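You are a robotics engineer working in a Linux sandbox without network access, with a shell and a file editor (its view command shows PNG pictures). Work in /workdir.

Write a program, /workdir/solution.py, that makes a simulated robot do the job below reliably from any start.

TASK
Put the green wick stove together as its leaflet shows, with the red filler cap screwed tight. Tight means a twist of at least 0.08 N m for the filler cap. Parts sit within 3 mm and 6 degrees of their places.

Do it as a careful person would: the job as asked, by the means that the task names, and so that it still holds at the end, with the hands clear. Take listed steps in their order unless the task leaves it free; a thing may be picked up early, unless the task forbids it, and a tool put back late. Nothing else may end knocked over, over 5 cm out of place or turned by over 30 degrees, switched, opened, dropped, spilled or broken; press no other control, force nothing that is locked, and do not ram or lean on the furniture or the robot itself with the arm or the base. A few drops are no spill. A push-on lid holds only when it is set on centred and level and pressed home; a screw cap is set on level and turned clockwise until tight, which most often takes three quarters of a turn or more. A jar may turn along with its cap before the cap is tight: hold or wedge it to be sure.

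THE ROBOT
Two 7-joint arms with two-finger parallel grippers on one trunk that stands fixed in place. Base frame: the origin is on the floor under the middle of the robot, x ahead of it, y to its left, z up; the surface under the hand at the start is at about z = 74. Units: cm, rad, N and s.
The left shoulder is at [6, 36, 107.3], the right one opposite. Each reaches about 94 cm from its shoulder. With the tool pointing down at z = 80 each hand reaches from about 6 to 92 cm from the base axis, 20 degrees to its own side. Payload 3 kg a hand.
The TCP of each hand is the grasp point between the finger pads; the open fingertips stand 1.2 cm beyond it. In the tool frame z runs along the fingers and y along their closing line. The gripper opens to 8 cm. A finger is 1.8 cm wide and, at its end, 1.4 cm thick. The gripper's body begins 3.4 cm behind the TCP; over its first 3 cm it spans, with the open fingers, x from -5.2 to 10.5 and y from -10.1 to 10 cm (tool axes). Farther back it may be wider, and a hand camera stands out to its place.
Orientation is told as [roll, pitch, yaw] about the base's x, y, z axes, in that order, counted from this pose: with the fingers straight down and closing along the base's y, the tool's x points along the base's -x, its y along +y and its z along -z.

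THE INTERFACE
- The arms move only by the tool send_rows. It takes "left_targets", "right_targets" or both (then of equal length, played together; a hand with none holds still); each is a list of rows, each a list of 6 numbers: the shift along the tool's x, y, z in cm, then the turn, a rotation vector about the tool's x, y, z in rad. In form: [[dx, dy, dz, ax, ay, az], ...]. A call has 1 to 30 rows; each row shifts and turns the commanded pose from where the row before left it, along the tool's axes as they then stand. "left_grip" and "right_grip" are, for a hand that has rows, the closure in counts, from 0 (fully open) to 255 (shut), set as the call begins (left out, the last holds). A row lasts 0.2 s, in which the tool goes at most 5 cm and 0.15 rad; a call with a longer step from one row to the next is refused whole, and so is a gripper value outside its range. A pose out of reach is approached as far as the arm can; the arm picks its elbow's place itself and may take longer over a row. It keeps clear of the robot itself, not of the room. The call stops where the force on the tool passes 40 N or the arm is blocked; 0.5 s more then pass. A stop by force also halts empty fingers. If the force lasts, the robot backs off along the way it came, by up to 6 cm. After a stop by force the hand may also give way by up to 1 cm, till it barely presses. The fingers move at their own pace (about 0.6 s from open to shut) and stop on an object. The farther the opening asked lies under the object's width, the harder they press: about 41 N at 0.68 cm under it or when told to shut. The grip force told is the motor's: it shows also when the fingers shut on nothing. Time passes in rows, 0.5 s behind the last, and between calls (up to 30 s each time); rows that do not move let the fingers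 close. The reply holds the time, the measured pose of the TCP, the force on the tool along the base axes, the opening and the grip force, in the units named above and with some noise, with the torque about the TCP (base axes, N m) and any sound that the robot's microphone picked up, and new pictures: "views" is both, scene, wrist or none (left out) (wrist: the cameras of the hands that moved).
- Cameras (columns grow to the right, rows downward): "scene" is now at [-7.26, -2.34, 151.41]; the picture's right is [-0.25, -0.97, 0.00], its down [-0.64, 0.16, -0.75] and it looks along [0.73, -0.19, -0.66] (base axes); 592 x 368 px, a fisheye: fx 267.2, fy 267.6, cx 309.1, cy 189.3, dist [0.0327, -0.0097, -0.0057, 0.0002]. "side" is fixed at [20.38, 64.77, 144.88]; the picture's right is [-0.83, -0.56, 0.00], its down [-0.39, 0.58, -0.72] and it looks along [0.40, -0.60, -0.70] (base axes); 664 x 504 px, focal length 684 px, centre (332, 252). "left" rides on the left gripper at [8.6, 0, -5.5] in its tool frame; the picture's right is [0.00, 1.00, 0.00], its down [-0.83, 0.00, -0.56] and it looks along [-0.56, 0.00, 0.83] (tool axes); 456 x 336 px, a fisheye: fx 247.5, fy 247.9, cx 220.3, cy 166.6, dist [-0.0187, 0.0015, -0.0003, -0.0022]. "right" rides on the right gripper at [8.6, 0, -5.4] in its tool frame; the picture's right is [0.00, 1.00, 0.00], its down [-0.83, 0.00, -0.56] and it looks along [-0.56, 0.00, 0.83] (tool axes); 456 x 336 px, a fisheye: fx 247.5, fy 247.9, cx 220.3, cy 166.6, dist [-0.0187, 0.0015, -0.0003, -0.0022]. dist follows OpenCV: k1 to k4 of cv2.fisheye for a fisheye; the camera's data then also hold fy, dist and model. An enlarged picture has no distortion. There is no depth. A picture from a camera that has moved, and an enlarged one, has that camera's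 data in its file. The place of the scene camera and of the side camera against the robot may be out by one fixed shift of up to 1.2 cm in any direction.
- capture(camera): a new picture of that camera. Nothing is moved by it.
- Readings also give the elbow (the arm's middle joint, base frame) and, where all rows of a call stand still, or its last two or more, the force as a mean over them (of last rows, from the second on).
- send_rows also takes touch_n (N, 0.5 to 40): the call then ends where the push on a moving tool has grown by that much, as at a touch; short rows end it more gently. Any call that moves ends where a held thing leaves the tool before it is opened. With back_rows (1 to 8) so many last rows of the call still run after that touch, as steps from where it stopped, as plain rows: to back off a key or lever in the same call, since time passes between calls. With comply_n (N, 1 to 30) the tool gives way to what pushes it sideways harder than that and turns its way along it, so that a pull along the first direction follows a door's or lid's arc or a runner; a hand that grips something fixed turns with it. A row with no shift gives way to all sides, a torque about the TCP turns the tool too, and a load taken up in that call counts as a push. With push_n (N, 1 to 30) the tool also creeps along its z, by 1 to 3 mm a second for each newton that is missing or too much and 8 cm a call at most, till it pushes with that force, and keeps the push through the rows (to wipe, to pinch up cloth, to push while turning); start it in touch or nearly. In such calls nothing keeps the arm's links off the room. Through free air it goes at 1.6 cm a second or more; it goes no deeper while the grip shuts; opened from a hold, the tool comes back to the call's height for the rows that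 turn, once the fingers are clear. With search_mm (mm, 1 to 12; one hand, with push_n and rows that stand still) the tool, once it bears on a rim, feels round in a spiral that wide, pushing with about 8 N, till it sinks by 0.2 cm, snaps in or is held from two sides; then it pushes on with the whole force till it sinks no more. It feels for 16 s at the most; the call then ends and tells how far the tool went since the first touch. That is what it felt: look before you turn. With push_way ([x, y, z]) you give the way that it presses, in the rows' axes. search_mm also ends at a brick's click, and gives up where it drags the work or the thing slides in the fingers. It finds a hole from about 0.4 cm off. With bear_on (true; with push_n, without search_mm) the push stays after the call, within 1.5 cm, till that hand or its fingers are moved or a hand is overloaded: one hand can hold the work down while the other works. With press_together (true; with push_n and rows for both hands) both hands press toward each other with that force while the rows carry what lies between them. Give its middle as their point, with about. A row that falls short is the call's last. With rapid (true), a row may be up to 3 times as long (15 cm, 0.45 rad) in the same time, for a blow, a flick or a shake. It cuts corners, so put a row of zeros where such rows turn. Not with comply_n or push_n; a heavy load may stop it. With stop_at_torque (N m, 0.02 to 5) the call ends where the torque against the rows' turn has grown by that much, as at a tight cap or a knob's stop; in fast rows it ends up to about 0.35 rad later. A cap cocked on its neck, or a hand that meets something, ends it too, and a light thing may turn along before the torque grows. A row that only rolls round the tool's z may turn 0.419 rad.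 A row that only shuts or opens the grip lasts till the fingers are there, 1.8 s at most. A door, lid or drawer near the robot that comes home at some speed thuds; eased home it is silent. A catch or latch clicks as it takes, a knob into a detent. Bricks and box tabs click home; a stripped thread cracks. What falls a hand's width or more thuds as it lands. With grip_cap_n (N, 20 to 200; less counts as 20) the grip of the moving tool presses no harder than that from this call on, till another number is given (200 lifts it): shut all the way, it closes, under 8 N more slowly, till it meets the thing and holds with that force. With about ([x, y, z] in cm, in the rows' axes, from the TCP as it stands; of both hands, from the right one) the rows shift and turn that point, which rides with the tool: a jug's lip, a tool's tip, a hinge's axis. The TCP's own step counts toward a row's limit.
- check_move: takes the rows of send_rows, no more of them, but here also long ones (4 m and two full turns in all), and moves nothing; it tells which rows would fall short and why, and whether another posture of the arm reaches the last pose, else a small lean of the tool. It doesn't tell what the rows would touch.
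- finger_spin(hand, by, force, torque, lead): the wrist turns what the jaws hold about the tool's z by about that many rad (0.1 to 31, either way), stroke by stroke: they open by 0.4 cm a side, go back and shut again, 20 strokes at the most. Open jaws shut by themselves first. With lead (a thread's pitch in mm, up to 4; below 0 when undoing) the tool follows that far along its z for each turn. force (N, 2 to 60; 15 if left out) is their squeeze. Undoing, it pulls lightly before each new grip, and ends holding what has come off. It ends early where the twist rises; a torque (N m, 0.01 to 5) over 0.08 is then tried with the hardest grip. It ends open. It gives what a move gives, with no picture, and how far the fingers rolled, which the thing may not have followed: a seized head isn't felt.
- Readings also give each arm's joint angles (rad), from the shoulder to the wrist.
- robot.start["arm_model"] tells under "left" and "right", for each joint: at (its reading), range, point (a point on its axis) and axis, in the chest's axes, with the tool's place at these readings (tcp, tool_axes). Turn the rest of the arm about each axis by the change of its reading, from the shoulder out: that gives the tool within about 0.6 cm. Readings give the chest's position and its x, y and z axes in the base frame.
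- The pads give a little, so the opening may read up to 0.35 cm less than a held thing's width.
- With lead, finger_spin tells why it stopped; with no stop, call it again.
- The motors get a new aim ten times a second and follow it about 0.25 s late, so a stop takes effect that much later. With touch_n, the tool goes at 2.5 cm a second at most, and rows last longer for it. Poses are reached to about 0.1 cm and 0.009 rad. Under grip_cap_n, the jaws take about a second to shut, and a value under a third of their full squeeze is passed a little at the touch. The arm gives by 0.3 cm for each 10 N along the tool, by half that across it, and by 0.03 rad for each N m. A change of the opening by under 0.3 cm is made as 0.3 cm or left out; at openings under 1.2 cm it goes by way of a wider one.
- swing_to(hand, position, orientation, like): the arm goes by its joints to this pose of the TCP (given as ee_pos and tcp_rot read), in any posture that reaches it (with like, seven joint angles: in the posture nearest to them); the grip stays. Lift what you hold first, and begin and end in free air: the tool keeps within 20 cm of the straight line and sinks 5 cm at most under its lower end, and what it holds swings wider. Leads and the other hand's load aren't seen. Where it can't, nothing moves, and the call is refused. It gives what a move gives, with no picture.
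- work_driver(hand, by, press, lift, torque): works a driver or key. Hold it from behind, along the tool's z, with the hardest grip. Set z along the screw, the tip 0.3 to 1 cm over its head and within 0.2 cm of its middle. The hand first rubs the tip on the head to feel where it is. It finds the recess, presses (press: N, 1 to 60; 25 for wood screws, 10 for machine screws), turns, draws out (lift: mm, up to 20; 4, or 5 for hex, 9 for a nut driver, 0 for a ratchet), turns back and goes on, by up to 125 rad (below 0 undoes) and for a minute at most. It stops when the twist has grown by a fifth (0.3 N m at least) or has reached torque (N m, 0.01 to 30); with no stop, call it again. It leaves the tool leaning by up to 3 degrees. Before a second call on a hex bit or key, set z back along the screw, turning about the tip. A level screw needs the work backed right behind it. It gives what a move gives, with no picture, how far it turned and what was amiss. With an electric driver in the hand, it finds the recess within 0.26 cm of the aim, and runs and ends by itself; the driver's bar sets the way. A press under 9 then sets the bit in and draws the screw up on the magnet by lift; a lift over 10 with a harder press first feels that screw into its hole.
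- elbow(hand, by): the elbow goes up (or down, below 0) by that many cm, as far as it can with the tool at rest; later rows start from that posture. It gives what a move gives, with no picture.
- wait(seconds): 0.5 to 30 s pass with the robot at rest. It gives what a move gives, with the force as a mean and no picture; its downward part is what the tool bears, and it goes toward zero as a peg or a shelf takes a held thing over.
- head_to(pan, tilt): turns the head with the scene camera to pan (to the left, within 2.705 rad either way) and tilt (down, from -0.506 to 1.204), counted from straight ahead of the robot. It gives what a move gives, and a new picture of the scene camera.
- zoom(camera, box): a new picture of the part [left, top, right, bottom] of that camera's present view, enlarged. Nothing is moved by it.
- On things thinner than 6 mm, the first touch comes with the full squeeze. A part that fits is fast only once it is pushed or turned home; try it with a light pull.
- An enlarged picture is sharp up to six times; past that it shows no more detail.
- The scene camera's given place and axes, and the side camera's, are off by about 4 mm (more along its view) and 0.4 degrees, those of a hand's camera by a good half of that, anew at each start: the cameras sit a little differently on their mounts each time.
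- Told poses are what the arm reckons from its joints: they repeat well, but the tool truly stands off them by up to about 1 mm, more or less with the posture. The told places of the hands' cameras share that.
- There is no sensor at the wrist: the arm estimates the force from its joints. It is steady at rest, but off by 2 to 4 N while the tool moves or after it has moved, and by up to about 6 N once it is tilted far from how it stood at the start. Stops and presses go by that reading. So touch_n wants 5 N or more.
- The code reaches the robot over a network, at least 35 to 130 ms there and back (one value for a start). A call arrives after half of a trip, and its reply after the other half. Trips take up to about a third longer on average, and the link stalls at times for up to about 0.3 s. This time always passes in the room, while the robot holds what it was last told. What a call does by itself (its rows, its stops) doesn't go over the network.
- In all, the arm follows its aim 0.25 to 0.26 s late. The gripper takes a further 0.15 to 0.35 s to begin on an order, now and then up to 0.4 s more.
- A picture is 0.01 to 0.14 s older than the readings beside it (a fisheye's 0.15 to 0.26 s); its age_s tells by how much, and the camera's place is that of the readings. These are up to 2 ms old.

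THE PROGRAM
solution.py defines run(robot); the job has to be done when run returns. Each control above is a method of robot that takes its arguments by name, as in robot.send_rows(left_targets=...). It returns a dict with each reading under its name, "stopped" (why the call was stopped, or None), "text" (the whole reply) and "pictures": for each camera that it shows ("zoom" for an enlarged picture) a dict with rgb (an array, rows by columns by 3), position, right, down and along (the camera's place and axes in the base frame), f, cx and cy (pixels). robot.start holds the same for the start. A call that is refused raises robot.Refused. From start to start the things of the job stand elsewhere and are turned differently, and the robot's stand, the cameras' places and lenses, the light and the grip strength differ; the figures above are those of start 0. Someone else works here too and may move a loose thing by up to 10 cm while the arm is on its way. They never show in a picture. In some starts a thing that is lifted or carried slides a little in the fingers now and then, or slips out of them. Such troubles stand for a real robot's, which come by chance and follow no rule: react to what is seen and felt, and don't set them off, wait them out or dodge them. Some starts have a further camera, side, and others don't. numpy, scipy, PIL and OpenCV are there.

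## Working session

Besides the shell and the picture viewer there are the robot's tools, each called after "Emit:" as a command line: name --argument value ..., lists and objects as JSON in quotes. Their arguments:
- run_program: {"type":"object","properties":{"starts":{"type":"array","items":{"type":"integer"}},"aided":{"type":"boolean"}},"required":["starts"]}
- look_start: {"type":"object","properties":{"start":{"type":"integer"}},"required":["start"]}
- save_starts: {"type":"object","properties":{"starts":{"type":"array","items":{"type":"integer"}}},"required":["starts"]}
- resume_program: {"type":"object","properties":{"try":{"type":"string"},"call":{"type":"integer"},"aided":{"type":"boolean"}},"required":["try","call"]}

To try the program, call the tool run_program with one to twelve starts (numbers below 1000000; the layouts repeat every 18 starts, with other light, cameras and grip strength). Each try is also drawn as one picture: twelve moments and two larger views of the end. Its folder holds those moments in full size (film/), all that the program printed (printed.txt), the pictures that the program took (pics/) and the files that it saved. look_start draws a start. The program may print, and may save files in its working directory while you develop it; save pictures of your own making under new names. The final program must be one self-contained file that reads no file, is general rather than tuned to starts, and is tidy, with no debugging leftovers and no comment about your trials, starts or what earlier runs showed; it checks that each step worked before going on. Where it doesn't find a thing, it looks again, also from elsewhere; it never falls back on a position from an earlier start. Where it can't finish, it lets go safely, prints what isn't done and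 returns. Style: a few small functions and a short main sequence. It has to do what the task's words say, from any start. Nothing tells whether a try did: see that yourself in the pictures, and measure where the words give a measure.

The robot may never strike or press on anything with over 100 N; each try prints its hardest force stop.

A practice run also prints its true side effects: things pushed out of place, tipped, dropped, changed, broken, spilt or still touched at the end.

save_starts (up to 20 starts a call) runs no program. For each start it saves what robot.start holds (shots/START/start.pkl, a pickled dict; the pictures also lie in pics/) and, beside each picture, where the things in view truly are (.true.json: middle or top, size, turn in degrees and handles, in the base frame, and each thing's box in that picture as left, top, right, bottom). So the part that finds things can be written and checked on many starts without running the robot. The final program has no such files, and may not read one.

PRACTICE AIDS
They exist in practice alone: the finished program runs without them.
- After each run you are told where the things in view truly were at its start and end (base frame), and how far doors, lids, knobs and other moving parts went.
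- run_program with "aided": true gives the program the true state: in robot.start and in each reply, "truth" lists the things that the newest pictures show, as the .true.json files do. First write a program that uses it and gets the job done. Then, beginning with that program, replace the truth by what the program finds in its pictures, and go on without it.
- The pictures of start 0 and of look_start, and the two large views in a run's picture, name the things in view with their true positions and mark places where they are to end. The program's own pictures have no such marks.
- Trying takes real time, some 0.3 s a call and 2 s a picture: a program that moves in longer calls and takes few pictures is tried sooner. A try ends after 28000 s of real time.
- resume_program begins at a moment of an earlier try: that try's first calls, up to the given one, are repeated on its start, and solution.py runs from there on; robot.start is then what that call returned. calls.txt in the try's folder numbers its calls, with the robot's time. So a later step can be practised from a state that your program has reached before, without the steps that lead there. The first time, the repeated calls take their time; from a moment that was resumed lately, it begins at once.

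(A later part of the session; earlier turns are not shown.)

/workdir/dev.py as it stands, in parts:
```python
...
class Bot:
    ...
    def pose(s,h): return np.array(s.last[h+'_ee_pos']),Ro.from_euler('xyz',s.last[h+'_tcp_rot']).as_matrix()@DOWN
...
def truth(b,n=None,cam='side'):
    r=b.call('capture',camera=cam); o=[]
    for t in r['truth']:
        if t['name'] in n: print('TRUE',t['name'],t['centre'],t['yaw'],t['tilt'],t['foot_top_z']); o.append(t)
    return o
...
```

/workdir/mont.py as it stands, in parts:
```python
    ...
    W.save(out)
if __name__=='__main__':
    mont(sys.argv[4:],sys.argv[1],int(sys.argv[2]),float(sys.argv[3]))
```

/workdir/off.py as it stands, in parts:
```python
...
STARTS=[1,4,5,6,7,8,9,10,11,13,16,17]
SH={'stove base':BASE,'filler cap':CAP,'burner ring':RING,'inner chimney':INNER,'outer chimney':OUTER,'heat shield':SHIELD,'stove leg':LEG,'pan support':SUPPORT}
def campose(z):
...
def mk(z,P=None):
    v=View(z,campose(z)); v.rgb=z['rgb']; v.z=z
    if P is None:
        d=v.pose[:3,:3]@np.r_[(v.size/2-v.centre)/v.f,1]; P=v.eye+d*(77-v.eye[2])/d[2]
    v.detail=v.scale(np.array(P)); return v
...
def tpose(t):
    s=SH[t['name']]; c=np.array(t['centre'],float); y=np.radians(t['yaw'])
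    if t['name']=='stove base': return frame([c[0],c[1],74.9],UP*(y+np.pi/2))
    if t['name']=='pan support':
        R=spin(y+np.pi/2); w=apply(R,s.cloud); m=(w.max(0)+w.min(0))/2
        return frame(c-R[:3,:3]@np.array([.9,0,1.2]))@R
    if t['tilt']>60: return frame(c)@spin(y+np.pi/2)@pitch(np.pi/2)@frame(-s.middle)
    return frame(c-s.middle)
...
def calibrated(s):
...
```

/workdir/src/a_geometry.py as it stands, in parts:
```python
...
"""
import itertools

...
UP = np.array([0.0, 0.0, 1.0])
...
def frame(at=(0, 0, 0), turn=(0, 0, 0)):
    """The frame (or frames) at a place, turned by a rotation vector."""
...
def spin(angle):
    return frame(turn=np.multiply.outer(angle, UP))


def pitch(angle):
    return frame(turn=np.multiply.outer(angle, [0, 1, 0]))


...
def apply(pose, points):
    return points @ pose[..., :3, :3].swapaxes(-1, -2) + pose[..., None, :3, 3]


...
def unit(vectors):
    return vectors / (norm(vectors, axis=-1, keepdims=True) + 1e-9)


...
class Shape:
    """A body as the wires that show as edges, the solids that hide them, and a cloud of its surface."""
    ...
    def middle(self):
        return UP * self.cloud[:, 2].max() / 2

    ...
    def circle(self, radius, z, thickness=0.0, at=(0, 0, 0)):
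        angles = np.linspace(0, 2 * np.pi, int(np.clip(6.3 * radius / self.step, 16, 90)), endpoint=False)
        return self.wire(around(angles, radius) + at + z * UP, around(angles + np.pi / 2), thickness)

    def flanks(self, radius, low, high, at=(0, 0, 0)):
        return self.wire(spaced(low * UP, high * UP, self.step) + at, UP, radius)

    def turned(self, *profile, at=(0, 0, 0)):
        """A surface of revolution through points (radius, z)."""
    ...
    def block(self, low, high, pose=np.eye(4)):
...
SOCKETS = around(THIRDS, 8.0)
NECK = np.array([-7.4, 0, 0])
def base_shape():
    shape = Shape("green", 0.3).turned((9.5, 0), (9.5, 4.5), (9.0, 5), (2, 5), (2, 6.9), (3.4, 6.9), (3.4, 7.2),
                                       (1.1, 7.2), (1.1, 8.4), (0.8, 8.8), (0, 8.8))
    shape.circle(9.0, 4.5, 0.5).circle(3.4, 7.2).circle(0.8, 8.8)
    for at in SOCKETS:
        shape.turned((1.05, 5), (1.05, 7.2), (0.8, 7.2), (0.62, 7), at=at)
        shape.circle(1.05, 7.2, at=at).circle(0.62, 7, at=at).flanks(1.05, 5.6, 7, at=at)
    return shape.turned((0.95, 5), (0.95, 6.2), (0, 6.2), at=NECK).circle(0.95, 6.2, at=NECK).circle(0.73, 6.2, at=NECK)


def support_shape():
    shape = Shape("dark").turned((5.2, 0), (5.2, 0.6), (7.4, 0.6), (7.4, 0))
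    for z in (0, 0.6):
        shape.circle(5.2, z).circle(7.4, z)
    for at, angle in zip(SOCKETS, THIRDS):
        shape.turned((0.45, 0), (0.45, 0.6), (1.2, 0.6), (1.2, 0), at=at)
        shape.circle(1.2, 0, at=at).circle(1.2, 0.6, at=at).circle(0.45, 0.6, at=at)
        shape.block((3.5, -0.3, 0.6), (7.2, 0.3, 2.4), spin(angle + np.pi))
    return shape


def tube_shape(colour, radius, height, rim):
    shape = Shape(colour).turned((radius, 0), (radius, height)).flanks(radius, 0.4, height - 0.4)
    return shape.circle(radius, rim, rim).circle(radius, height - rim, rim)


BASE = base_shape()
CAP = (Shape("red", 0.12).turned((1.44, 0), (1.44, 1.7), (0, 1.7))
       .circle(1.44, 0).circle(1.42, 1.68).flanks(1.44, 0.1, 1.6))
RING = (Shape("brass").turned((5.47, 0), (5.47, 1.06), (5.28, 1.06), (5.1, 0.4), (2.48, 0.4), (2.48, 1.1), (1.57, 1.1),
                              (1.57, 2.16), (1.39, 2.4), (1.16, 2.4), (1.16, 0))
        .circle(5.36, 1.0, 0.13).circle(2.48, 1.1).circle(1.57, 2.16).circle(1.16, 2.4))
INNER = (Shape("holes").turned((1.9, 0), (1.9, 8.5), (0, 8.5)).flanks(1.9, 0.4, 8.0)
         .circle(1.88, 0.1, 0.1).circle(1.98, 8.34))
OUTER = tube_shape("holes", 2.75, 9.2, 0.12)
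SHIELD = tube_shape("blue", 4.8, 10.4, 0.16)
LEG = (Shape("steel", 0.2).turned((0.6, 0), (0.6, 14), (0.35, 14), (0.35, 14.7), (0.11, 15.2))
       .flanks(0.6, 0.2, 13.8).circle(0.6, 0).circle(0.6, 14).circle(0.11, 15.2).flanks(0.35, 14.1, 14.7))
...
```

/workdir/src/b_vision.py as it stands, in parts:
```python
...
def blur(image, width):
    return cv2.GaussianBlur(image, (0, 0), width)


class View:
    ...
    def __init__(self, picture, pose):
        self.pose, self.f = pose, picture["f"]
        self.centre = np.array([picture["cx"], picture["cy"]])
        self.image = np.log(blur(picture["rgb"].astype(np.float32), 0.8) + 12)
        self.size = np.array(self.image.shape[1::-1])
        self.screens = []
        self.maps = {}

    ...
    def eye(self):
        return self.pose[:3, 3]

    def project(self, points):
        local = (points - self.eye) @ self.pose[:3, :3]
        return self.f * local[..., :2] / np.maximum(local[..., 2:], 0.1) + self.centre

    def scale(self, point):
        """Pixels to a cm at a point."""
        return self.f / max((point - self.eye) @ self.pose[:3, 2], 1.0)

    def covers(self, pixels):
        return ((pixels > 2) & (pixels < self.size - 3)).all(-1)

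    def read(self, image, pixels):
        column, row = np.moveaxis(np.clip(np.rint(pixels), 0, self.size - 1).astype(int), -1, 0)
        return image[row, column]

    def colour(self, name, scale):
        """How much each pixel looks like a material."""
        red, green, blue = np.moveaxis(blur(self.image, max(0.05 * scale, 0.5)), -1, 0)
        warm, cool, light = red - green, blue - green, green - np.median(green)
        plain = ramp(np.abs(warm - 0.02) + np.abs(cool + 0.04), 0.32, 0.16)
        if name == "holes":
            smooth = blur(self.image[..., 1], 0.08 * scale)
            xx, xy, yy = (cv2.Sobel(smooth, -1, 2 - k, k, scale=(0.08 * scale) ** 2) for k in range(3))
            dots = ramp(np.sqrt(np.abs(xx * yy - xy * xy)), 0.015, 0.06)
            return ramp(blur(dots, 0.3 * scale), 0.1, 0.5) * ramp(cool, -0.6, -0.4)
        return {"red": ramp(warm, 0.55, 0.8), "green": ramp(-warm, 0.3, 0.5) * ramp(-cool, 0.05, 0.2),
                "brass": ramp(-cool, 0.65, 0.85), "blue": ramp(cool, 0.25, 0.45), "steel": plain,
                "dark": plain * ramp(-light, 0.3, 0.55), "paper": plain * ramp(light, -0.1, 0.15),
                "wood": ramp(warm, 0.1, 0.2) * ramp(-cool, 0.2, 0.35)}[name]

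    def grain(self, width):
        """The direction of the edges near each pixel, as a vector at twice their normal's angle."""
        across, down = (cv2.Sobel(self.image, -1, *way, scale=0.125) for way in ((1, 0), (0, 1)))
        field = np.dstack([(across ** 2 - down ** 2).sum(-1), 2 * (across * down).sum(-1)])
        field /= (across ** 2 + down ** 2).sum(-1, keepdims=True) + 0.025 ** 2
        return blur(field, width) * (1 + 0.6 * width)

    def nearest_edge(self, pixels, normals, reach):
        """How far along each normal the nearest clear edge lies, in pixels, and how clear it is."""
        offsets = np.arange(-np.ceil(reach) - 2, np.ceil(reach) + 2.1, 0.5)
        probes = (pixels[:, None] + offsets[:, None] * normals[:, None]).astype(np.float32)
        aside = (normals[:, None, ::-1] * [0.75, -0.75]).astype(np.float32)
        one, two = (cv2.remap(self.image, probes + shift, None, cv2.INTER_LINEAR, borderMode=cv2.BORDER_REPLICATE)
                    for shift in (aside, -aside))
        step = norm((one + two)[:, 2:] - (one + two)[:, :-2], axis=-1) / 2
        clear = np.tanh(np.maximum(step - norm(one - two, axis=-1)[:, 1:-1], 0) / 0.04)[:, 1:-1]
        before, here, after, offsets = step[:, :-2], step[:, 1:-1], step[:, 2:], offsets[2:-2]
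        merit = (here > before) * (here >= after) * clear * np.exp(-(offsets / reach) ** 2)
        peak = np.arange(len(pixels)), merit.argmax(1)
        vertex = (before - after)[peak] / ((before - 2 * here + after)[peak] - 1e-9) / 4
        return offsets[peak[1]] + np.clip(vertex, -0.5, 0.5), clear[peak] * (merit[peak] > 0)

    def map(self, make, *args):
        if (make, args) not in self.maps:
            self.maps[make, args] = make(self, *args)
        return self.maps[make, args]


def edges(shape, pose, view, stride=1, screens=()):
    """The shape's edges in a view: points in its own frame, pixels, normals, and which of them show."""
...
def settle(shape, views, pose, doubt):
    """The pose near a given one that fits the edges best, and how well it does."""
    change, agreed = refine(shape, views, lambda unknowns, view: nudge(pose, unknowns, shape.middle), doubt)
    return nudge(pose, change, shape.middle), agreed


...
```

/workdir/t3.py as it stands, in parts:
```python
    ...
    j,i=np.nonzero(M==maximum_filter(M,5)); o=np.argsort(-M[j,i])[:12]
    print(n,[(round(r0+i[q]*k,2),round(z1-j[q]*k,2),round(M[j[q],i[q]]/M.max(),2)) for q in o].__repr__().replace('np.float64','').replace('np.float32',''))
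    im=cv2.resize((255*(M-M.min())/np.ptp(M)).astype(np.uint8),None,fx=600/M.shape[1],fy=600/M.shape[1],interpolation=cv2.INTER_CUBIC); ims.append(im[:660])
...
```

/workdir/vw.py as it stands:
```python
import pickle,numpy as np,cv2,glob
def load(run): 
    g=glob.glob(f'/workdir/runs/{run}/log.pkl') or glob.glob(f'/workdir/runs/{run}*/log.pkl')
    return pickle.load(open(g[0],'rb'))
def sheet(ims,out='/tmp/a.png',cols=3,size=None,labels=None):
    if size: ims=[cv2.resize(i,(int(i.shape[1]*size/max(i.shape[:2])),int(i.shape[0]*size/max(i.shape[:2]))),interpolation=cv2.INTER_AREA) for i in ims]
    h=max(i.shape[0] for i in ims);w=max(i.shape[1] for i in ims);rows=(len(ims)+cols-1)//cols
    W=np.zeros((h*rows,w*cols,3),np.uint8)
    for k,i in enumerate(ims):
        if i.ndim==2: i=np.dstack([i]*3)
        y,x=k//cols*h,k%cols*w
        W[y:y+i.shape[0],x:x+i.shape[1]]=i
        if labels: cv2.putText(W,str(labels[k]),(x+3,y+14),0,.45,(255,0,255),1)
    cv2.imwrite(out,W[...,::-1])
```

View /tmp/a.png

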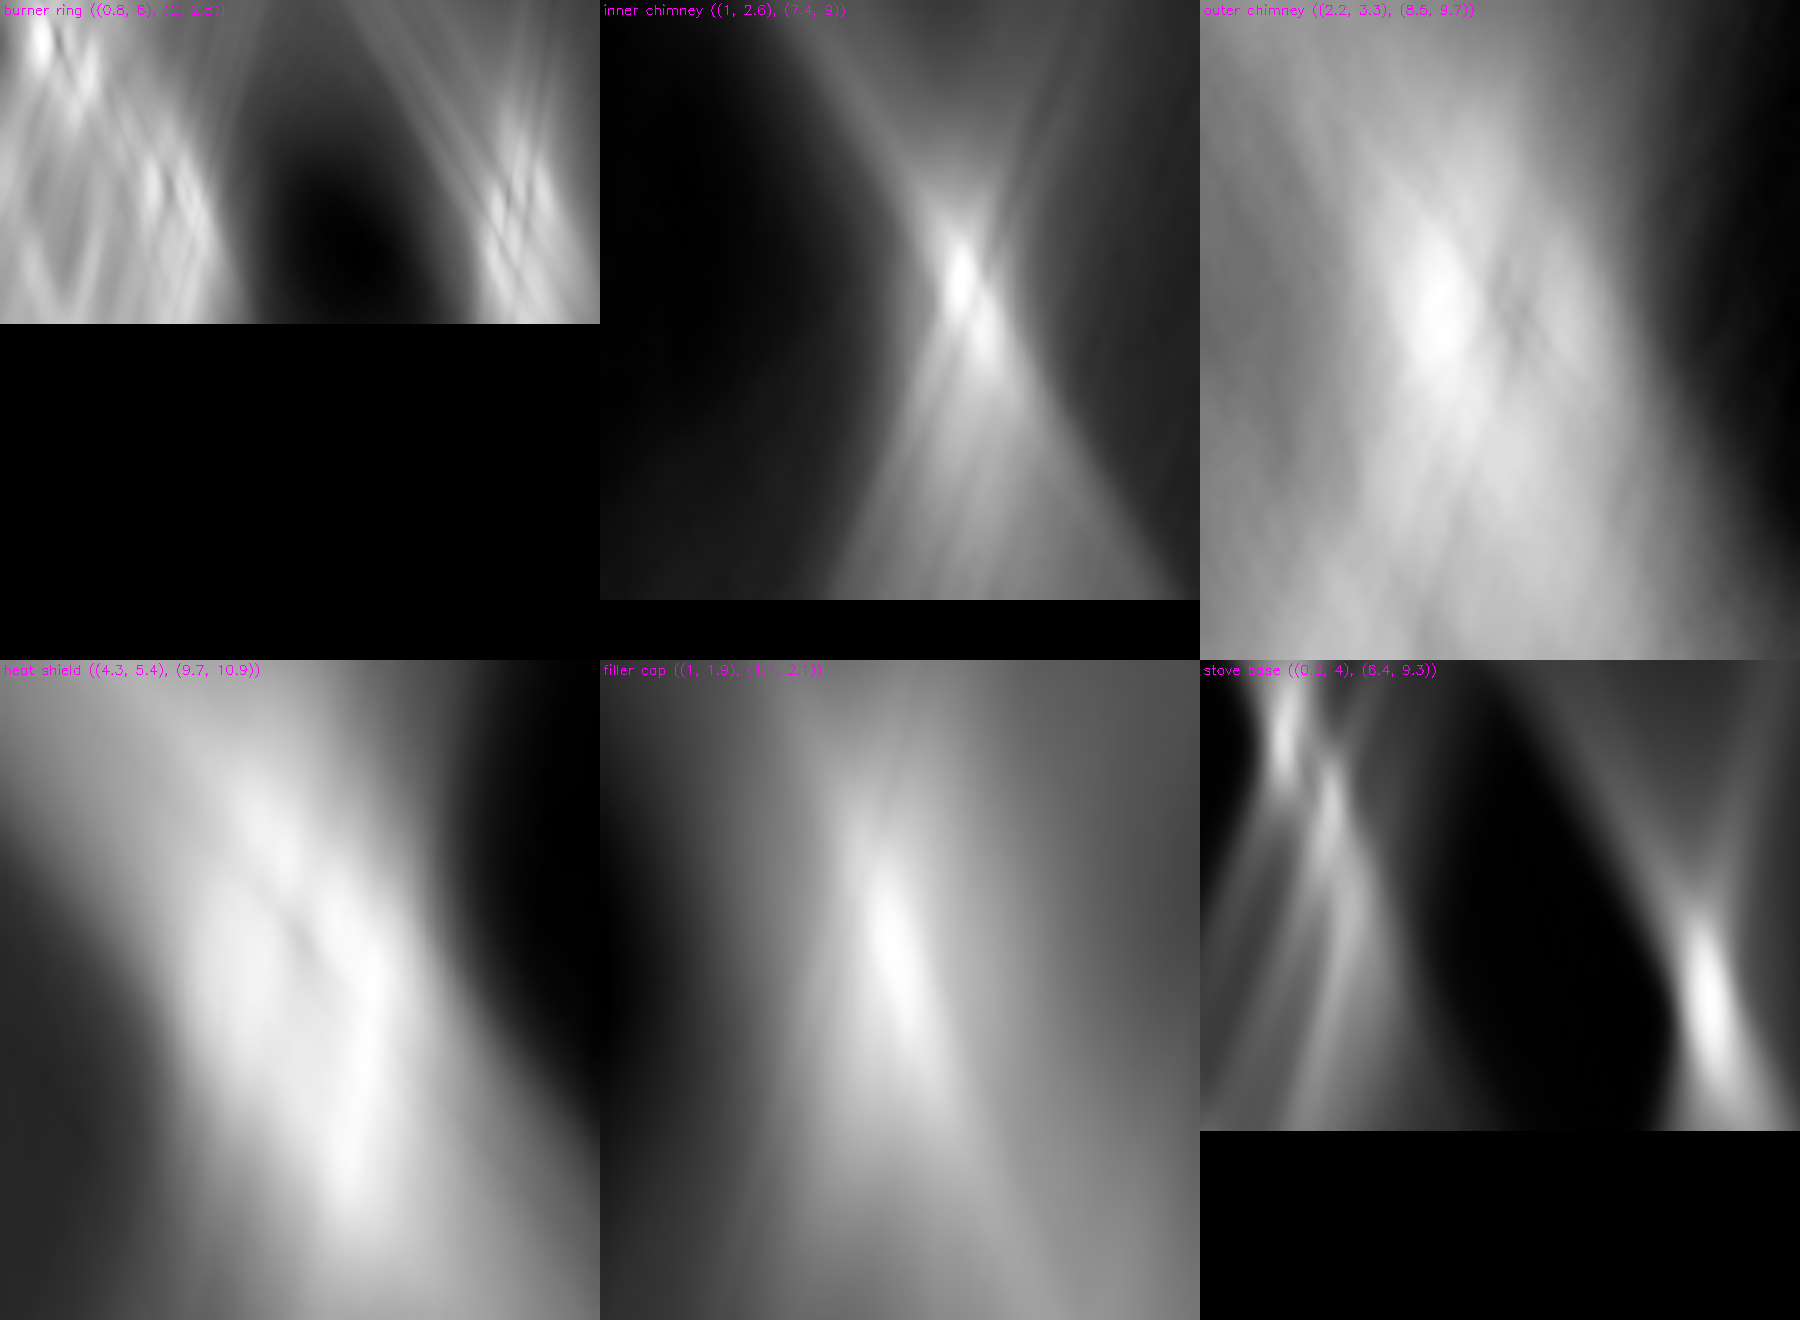

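```bash
cd /workdir && python - <<'EOF'
s=open('src/b_vision.py').read()
s=s.replace('''        self.image = np.log(blur(picture["rgb"].astype(np.float32), 0.8) + 12)
''','''        self.image = blur(picture["rgb"].astype(np.float32), 0.8) + 12
''')
s=s.replace("blur(self.image, max(0.05 * scale, 0.5))","np.log(blur(self.image, max(0.05 * scale, 0.5)))")
s=s.replace("smooth = blur(self.image[..., 1], 0.08 * scale)","smooth = np.log(blur(self.image[..., 1], 0.08 * scale))")
s=s.replace("cv2.Sobel(self.image, -1, *way, scale=0.125) for","cv2.Sobel(self.image, -1, *way, scale=0.125) / self.image for")
s=s.replace("""        clear = np.tanh(np.maximum(step - norm(one - two, axis=-1)[:, 1:-1], 0) / 0.04)[:, 1:-1]
""","""        contrast = np.maximum(step - norm(one - two, axis=-1)[:, 1:-1], 0) / one[:, 1:-1].mean(-1)
        clear = np.tanh(contrast[:, 1:-1] / 0.04)
""")
open('src/b_vision.py','w').write(s)
s=open('src/a_geometry.py').read()
s=s.replace(".circle(5.36, 1.0, 0.13).circle(2.48, 1.1)",".circle(5.3, 1.0, 0.2).circle(2.48, 1.1)")
s=s.replace("(Shape(\"brass\").turned((5.47, 0), (5.47, 1.06), (5.28, 1.06), (5.1, 0.4), (2.48, 0.4)","(Shape(\"brass\").turned((5.4, 0), (5.4, 1.1), (5.2, 1.1), (5.2, 0.4), (2.48, 0.4)")
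s=s.replace('''turned((1.9, 0), (1.9, 8.5), (0, 8.5)).flanks(1.9, 0.4, 8.0)
         .circle(1.88, 0.1, 0.1).circle(1.98, 8.34))''','''turned((1.9, 0), (1.9, 8.3), (0, 8.5)).flanks(1.9, 0.4, 7.8)
         .circle(1.9, 0.1, 0.1).circle(1.9, 8.1, 0.1).circle(1.94, 8.3))''')
s=s.replace('''def tube_shape(colour, radius, height, rim):
    shape = Shape(colour).turned((radius, 0), (radius, height)).flanks(radius, 0.4, height - 0.4)
    return shape.circle(radius, rim, rim).circle(radius, height - rim, rim)''','''def tube_shape(colour, radius, height, low_rim, top_rim):
    shape = Shape(colour).turned((radius, 0), (radius, height - 0.05)).flanks(radius, 0.4, height - 0.4)
    return shape.circle(radius, low_rim, low_rim).circle(radius, height - top_rim, top_rim)''')
s=s.replace('2.75, 9.2, 0.12)','2.75, 9.2, 0.12, 0.12)').replace('4.8, 10.4, 0.16)','4.8, 10.4, 0.08, 0.16)')
open('src/a_geometry.py','w').write(s)
EOF
cat > t4.py <<'EOF'
from off import *
import collections
def groups(sh):
    W=sh.wires; P,Tn,w=W[:,:3],W[:,3:6],W[:,6]; G=collections.defaultdict(list)
    cs=[np.zeros(3),*SOCKETS,NECK]
    for i in range(len(W)):
        if abs(Tn[i,2])>.9:
            if w[i]: G['flank',round(abs(w[i]),2)].append((i,0*UP))
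            continue
        for k,c in enumerate(cs):
            d=(P[i]-c)*[1,1,0]
            if abs(unit(d)@Tn[i])<1e-5 and norm(d)>.05: G['circle',min(k,1)+(k==4),round(norm(d),2),round(P[i,2],2),round(abs(w[i]),2)].append((i,unit(d))); break
    return {k:v for k,v in G.items() if len(v)>8}
def wirefit(sh,F):
    W0=sh.wires.copy()
    for key,l in groups(sh).items():
        idx=np.array([i for i,_ in l]); rad=np.array([r for _,r in l]); A=[];b=[];c=[]
        for V,p in F:
            for v in V:
                sc=v.scale(apply(p,sh.middle[None])[0]); px=[]
                for k in range(4):
                    sh.wires=W0[idx].copy()
                    if k==1: sh.wires[:,:3]+=rad*1e-3
                    if k==2: sh.wires[:,2]+=1e-3
                    if k==3: sh.wires[:,6]+=np.sign(sh.wires[:,6])*1e-3
                    if k==0: _,u,n,ok=edges(sh,p,v,1,v.screens); ok&=v.covers(u)
                    else: px.append(((edges(sh,p,v)[1]-u)*n).sum(1)/1e-3)
                if not ok.any(): continue
                m,cl=v.nearest_edge(u[ok],n[ok],max(.1*sc,2)); A.append(np.array(px).T[ok]); b.append(m); c.append(cl)
        sh.wires=W0
        A,b,c=map(np.concatenate,(A,b,c)); x=np.zeros(3)
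        for it in range(20):
            w=c/(1+((b-A@x)/.7)**2); x=np.linalg.solve(A.T*w@A+np.eye(3)*10,A.T@(w*b))
        print('   ',str(key).replace('np.float64',''),'dr dz dw',np.round(x,3).tolist(),f'agree {np.mean(c*np.exp(-(b-A@x)**2)):.2f}')
if __name__=='__main__':
  F=collections.defaultdict(list)
  for s in STARTS:
    L,T,B,view,info,D=calibrated(s)
    for h,q,x,V,B2 in info:
        for v in V: v.pose=v.pose@D[h]
        F['stove base'].append((V,B2))
    for n,sh in list(SH.items())[1:]:
        t=T.get(n)
        if not t or 0<t['tilt']<60 or sh is LEG: continue
        c=np.array(t['centre']); V=[view(z,c) for z in L if z['tag'].startswith(n)]
        if not V: continue
        d=[.3,.3,.001,1e-4,1e-4,.3] if t['tilt']==0 else [.3,.3,.3,.1,.1,.1]
        p,q=max((settle(sh,V,tpose(t)@frame(sh.middle)@pitch(a)@frame(-sh.middle),d) for a in ([0,np.pi] if t['tilt'] else [0])),key=lambda r:r[1])
        F[n].append((V[1:],p))
  for n in F: print(n); wirefit(SH[n],F[n])
EOF
python t4.py
```

```text
stove base
    ('circle', 0, (9.0), (4.5), (0.5)) dr dz dw [-0.869, -0.325, 0.858] agree 0.75
    ('circle', 0, (3.4), (7.2), (0.0)) dr dz dw [0.011, 0.026, 0.0] agree 0.97
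    ('circle', 0, (0.8), (8.8), (0.0)) dr dz dw [0.001, 0.012, 0.0] agree 0.95
    ('circle', 1, (1.05), (7.2), (0.0)) dr dz dw [-0.002, 0.024, 0.0] agree 0.87
    ('circle', 1, (0.62), (7.0), (0.0)) dr dz dw [0.006, 0.026, 0.0] agree 0.89
    ('flank', (1.05)) dr dz dw [0.0, -0.0, -0.009] agree 0.61
    ('circle', 2, (0.95), (6.2), (0.0)) dr dz dw [-0.007, -0.174, 0.0] agree 0.52
    ('circle', 2, (0.73), (6.2), (0.0)) dr dz dw [-0.001, 0.094, 0.0] agree 0.93
burner ring
    ('circle', 0, (5.3), (1.0), (0.2)) dr dz dw [0.001, 0.015, -0.007] agree 0.79
    ('circle', 0, (2.48), (1.1), (0.0)) dr dz dw [0.003, -0.099, 0.0] agree 0.79
    ('circle', 0, (1.57), (2.16), (0.0)) dr dz dw [0.003, 0.051, 0.0] agree 0.69
    ('circle', 0, (1.16), (2.4), (0.0)) dr dz dw [0.003, 0.029, 0.0] agree 0.93
inner chimney
    ('flank', (1.9)) dr dz dw [0.0, 0.0, 0.008] agree 0.74
    ('circle', 0, (1.9), (0.1), (0.1)) dr dz dw [0.002, 0.018, -0.022] agree 0.51
    ('circle', 0, (1.9), (8.1), (0.1)) dr dz dw [-0.007, 0.007, 0.006] agree 0.65
    ('circle', 0, (1.94), (8.3), (0.0)) dr dz dw [0.014, -0.038, 0.0] agree 0.68
outer chimney
    ('flank', (2.75)) dr dz dw [0.0, -0.0, 0.002] agree 0.49
    ('circle', 0, (2.75), (0.12), (0.12)) dr dz dw [-0.002, 0.003, 0.009] agree 0.59
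    ('circle', 0, (2.75), (9.08), (0.12)) dr dz dw [-0.003, -0.0, -0.001] agree 0.49
heat shield
    ('flank', (4.8)) dr dz dw [0.0, 0.0, 0.027] agree 0.29
    ('circle', 0, (4.8), (0.08), (0.08)) dr dz dw [-0.007, 0.108, 0.018] agree 0.66
    ('circle', 0, (4.8), (10.24), (0.16)) dr dz dw [0.02, 0.048, -0.019] agree 0.53
pan support
    ('circle', 0, (5.2), (0.0), (0.0)) dr dz dw [0.013, -0.114, 0.0] agree 0.28
    ('circle', 0, (7.4), (0.0), (0.0)) dr dz dw [0.032, 0.018, 0.0] agree 0.87
    ('circle', 0, (5.2), (0.6), (0.0)) dr dz dw [-0.0, -0.102, 0.0] agree 0.50
    ('circle', 0, (7.4), (0.6), (0.0)) dr dz dw [0.037, 0.044, 0.0] agree 0.75
    ('circle', 1, (1.2), (0.0), (0.0)) dr dz dw [-0.011, 0.061, 0.0] agree 0.86
    ('circle', 1, (1.2), (0.6), (0.0)) dr dz dw [-0.007, 0.056, 0.0] agree 0.58
    ('circle', 1, (0.45), (0.6), (0.0)) dr dz dw [-0.004, 0.072, 0.0] agree 0.80
filler cap
    ('circle', 0, (1.44), (0.0), (0.0)) dr dz dw [0.018, 0.057, 0.0] agree 0.63
    ('circle', 0, (1.42), (1.68), (0.0)) dr dz dw [0.009, 0.01, 0.0] agree 0.63
    ('flank', (1.44)) dr dz dw [0.0, -0.0, 0.019] agree 0.47
```

```bash
cd /workdir && cat > t5.py <<'EOF'
from off import *
S=Shape('green',.1).circle(9.0,4.5,0.5); S.wires=S.wires[S.wires[:,6]!=0]
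rows=[]
for s in STARTS[:8]:
    L,T,B,view,info,D=calibrated(s)
    for h,q,x,V,B2 in info:
        for v in V:
            v.pose=v.pose@D[h]
            P,u,n,_=edges(S,B2,v); c=S.wires[:,:3]; N=(P-c)/.5; rad=unit(c*[1,1,0]); ok=((N*rad).sum(1)>0)&v.covers(u)
            k=((v.project(apply(B2,P+1e-3*N))-u)*n).sum(1)/1e-3
            m,cl=v.nearest_edge(u[ok],n[ok],6.)
            phi=np.arcsin(N[ok,2]); rows.append(np.c_[np.degrees(phi),9*np.cos(phi)+4.5*np.sin(phi)+.5+m/k[ok],cl])
R=np.concatenate(rows); R=R[R[:,2]>.8]; A=[];b=[]
for a in range(-20,60,5):
    r=R[(R[:,0]>=a)&(R[:,0]<a+5)]
    if len(r)>10:
        p=np.radians(r[:,0]); f=lambda r0,z0,w:np.percentile(r[:,1]-(r0*np.cos(p)+z0*np.sin(p)+w),[25,50,75])
        print(a,len(r),f(9,4.5,.5),f(8.13,4.18,1.36),f(8.7,4.2,.8))
EOF
python t5.py
```

```text
-5 78 [-0.01  0.02  0.07] [-0.02  0.02  0.06] [-0.02  0.01  0.06]
0 717 [-0.04 -0.02  0.01] [-0.01  0.01  0.04] [-0.02 -0.    0.03]
5 524 [-0.09 -0.07 -0.01] [-0.05 -0.03  0.03] [-0.05 -0.03  0.02]
10 424 [-0.1  -0.08 -0.03] [-0.04 -0.02  0.03] [-0.04 -0.02  0.03]
15 355 [-0.1  -0.08 -0.07] [-0.03 -0.02 -0.  ] [-0.02 -0.01  0.01]
20 407 [-0.07 -0.06 -0.05] [-0.    0.01  0.02] [0.02 0.03 0.05]
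25 596 [-0.06 -0.05 -0.04] [0.   0.01 0.02] [0.05 0.06 0.07]
30 440 [-0.06 -0.04 -0.03] [-0.01  0.    0.02] [0.06 0.07 0.08]
35 545 [-0.06 -0.04 -0.03] [-0.03 -0.02 -0.  ] [0.06 0.08 0.09]
40 35 [-0.07 -0.05 -0.04] [-0.06 -0.04 -0.03] [0.05 0.08 0.09]
```

```bash
cd /workdir && python - <<'EOF'
from off import *
import json
for s in (0,4,7,10,13):
    from tl import truth
    print(s,[(t['name'][:12],t['centre'],t['size']) for t in truth(s) if t['name'] not in SH and 'stove' not in t['name'] and t['centre'][1]>-100])
L=load('005_start0'); print([(i,z['tag'],z['cam']) for i,z in enumerate(L)])
L7=load('007_start0'); print([(i,z['tag'],z['cam']) for i,z in enumerate(L7)])
L8=load('008_start0'); print([(i,z['tag'],z['cam']) for i,z in enumerate(L8)])
EOF
```

```text
0 [('sieve disc', [69.5, -58.5, 75.0], [8.6, 8.6, 2.1])]
4 [('sieve disc', [59.5, -58.5, 75.0], [8.6, 8.6, 2.1]), ('pulp bag', [73.5, -58.5, 77.2], [8.2, 8.2, 6.5])]
7 [('sieve disc', [59.5, -63.5, 75.0], [8.6, 8.6, 2.1])]
10 [('sieve disc', [69.5, -58.5, 75.0], [8.6, 8.6, 2.1])]
13 []
[(0, 'base', 'left'), (1, 'base', 'left'), (2, 'base', 'left'), (3, 'base', 'left'), (4, 'base', 'left'), (5, 'base', 'left'), (6, 'base', 'left'), (7, 'base', 'left'), (8, 'ring', 'left'), (9, 'ring', 'left'), (10, 'ring', 'left'), (11, 'ring', 'left'), (12, 'ring', 'left'), (13, 'ring', 'left'), (14, 'ring', 'left'), (15, 'ring', 'left'), (16, 'cap', 'left'), (17, 'cap', 'left'), (18, 'cap', 'left'), (19, 'support', 'left'), (20, 'support', 'left'), (21, 'support', 'left'), (22, 'support', 'left'), (23, 'heat shield', 'right'), (24, 'heat shield', 'right'), (25, 'heat shield', 'right'), (26, 'heat shield', 'right'), (27, 'outer chimney', 'right'), (28, 'outer chimney', 'right'), (29, 'outer chimney', 'right'), (30, 'outer chimney',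 'right'), (31, 'inner chimney', 'right'), (32, 'inner chimney', 'right'), (33, 'inner chimney', 'right'), (34, 'inner chimney', 'right'), (35, 'legs', 'right'), (36, 'legs', 'right'), (37, 'legs', 'right'), (38, 'legs', 'right'), (39, 'legs', 'right'), (40, 'legs', 'right'), (41, 'legs', 'right'), (42, 'legs', 'right'), (43, 'stove base', 'side'), (44, 'burner ring', 'side'), (45, 'filler cap', 'side'), (46, 'pan support', 'side'), (47, 'heat shield', 'side'), (48, 'outer chimney', 'side'), (49, 'inner chimney', 'side')]
[(0, 'burner ring held', 'left'), (1, 'burner ring over', 'left'), (2, 'inner chimney held', 'right'), (3, 'inner chimney over', 'right'), (4, 'outer chimney held', 'right'), (5, 'outer chimney over', 'right'), (6, 'heat shield held', 'right'), (7, 'heat shield over', 'right'), (8, 'done', 'side')]
[(0, 'burner ring held', 'left'), (1, 'burner ring over', 'left'), (2, 'inner chimney held', 'right'), (3, 'inner chimney over', 'right'), (4, 'outer chimney held', 'right'), (5, 'outer chimney over', 'right'), (6, 'heat shield held', 'right'), (7, 'heat shield over', 'right'), (8, 'done', 'side'), (9, 'stove leg held', 'right'), (10, 'stove leg over', 'right'), (11, 'stove leg held', 'right'), (12, 'stove leg over', 'right'), (13, 'stove leg held', 'right'), (14, 'stove leg over', 'right'), (15, 'done', 'side')]
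```

```bash
cd /workdir && python - <<'EOF'
s=open('src/a_geometry.py').read()
s=s.replace("shape.circle(9.0, 4.5, 0.5).circle(3.4, 7.2)","shape.circle(8.49, 4.25, 1.0).circle(3.4, 7.2)")
s=s.replace("turned((9.5, 0), (9.5, 4.5), (9.0, 5),","turned((9.45, 0), (9.45, 4.3), (8.9, 5),")
s=s.replace(".circle(0.95, 6.2, at=NECK).circle(0.73, 6.2, at=NECK)",".circle(0.73, 6.27, at=NECK)")
s=s.replace(".circle(2.48, 1.1).circle(1.57, 2.16)",".circle(2.48, 1.0).circle(1.57, 2.18)").replace("(2.48, 0.4), (2.48, 1.1), (1.57, 1.1)","(2.48, 0.4), (2.48, 1.0), (2.3, 1.3), (2.1, 0.4), (1.57, 0.4)")
s=s.replace(".circle(1.94, 8.3)",".circle(1.95, 8.26)").replace("turned((1.9, 0), (1.9, 8.3)","turned((1.9, 0), (1.9, 8.26)")
s=s.replace("circle(5.2, z).circle(7.4, z)","circle(5.2, z).circle(7.43, z)")
s=s.replace(".circle(1.44, 0).circle(1.42, 1.68).flanks(1.44, 0.1, 1.6))",".circle(1.45, 0.03).circle(1.43, 1.68).flanks(1.45, 0.1, 1.6))")
s=s.replace('''BASE = base_shape()''','''@functools.lru_cache(maxsize=None)
def hand_shape(opening):
    """The gripper at an opening, in the tool frame."""
    shape = Shape("dark", 50)
    for side in (np.eye(4), spin(np.pi)):
        shape.block((-0.9, opening / 2, -0.9), (0.9, opening / 2 + 1.5, 1.2), side)
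        shape.block((-1.05, opening / 2, -3.4), (1.05, opening / 2 + 2.7, -0.9), side)
    shape.block((-2.2, -10.2, -4.6), (2.2, 10.2, -3.4)).block((-3.2, -10.2, -10.5), (3.2, 10.2, -4.6))
    shape.block((3, -3, -10), (10.5, 3, -3.4)).block((-5.2, -4, -11), (-3, 4, -5.5))
    return shape.block((-5, -5, -26), (5.5, 5, -10.5))


BASE = base_shape()''').replace("import itertools","import functools")
open('src/a_geometry.py','w').write(s)
EOF
cat > t6.py <<'EOF'
from off import *
DOWN=np.diag([-1.,1,-1,1]); ims=[]
def lines(im,v,H,pose,k):
    for into,lo,hi in H.blocks:
        C=np.array([[x,y,z] for x in(lo[0],hi[0]) for y in(lo[1],hi[1]) for z in(lo[2],hi[2])]); u=(v.project(apply(pose@inv(into),C))+.5)*k-.5
        for a in range(8):
            for b in (1,2,4):
                if not a&b: cv2.line(im,tuple(u[a].astype(int)),tuple(u[a|b].astype(int)),(255,0,255),1)
n=0
for s in range(18):
    d=pickle.load(open(f'shots/{s}/start.pkl','rb'))
    if 'side' not in d['pictures']: continue
    v=mk(d['pictures']['side'],[50,0,100])
    for h in ('left','right'):
        p=frame(d[h+'_ee_pos'],Rotation.from_euler('xyz',d[h+'_tcp_rot']).as_rotvec())@DOWN
        u=v.project(p[:3,3]+[0,0,9])
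        if (u>90).all() and (u<v.size-90).all() and n<4:
            k=3; im=cv2.resize(v.rgb,None,fx=k,fy=k,interpolation=cv2.INTER_CUBIC); lines(im,v,hand_shape(8.),p,k)
            x,y=(u*k).astype(int); ims.append(im[max(y-300,0):y+300,max(x-300,0):x+300]); n+=1
sheet(ims,cols=4,size=480,out='/tmp/b.png')
L=load('008_start0'); Z=[L[i] for i in (0,1,2,3,4,5,6,7,9,10)]+load('009_start0')[:2]+load('006_start0')[:2]
print([z['tag'] for z in Z]); sheet([z['rgb'] for z in Z],cols=5,size=380)
EOF
python t6.py
```

```text
['burner ring held', 'burner ring over', 'inner chimney held', 'inner chimney over', 'outer chimney held', 'outer chimney over', 'heat shield held', 'heat shield over', 'stove leg held', 'stove leg over', 'held', 'over', 'capopen', 'cap held']
```

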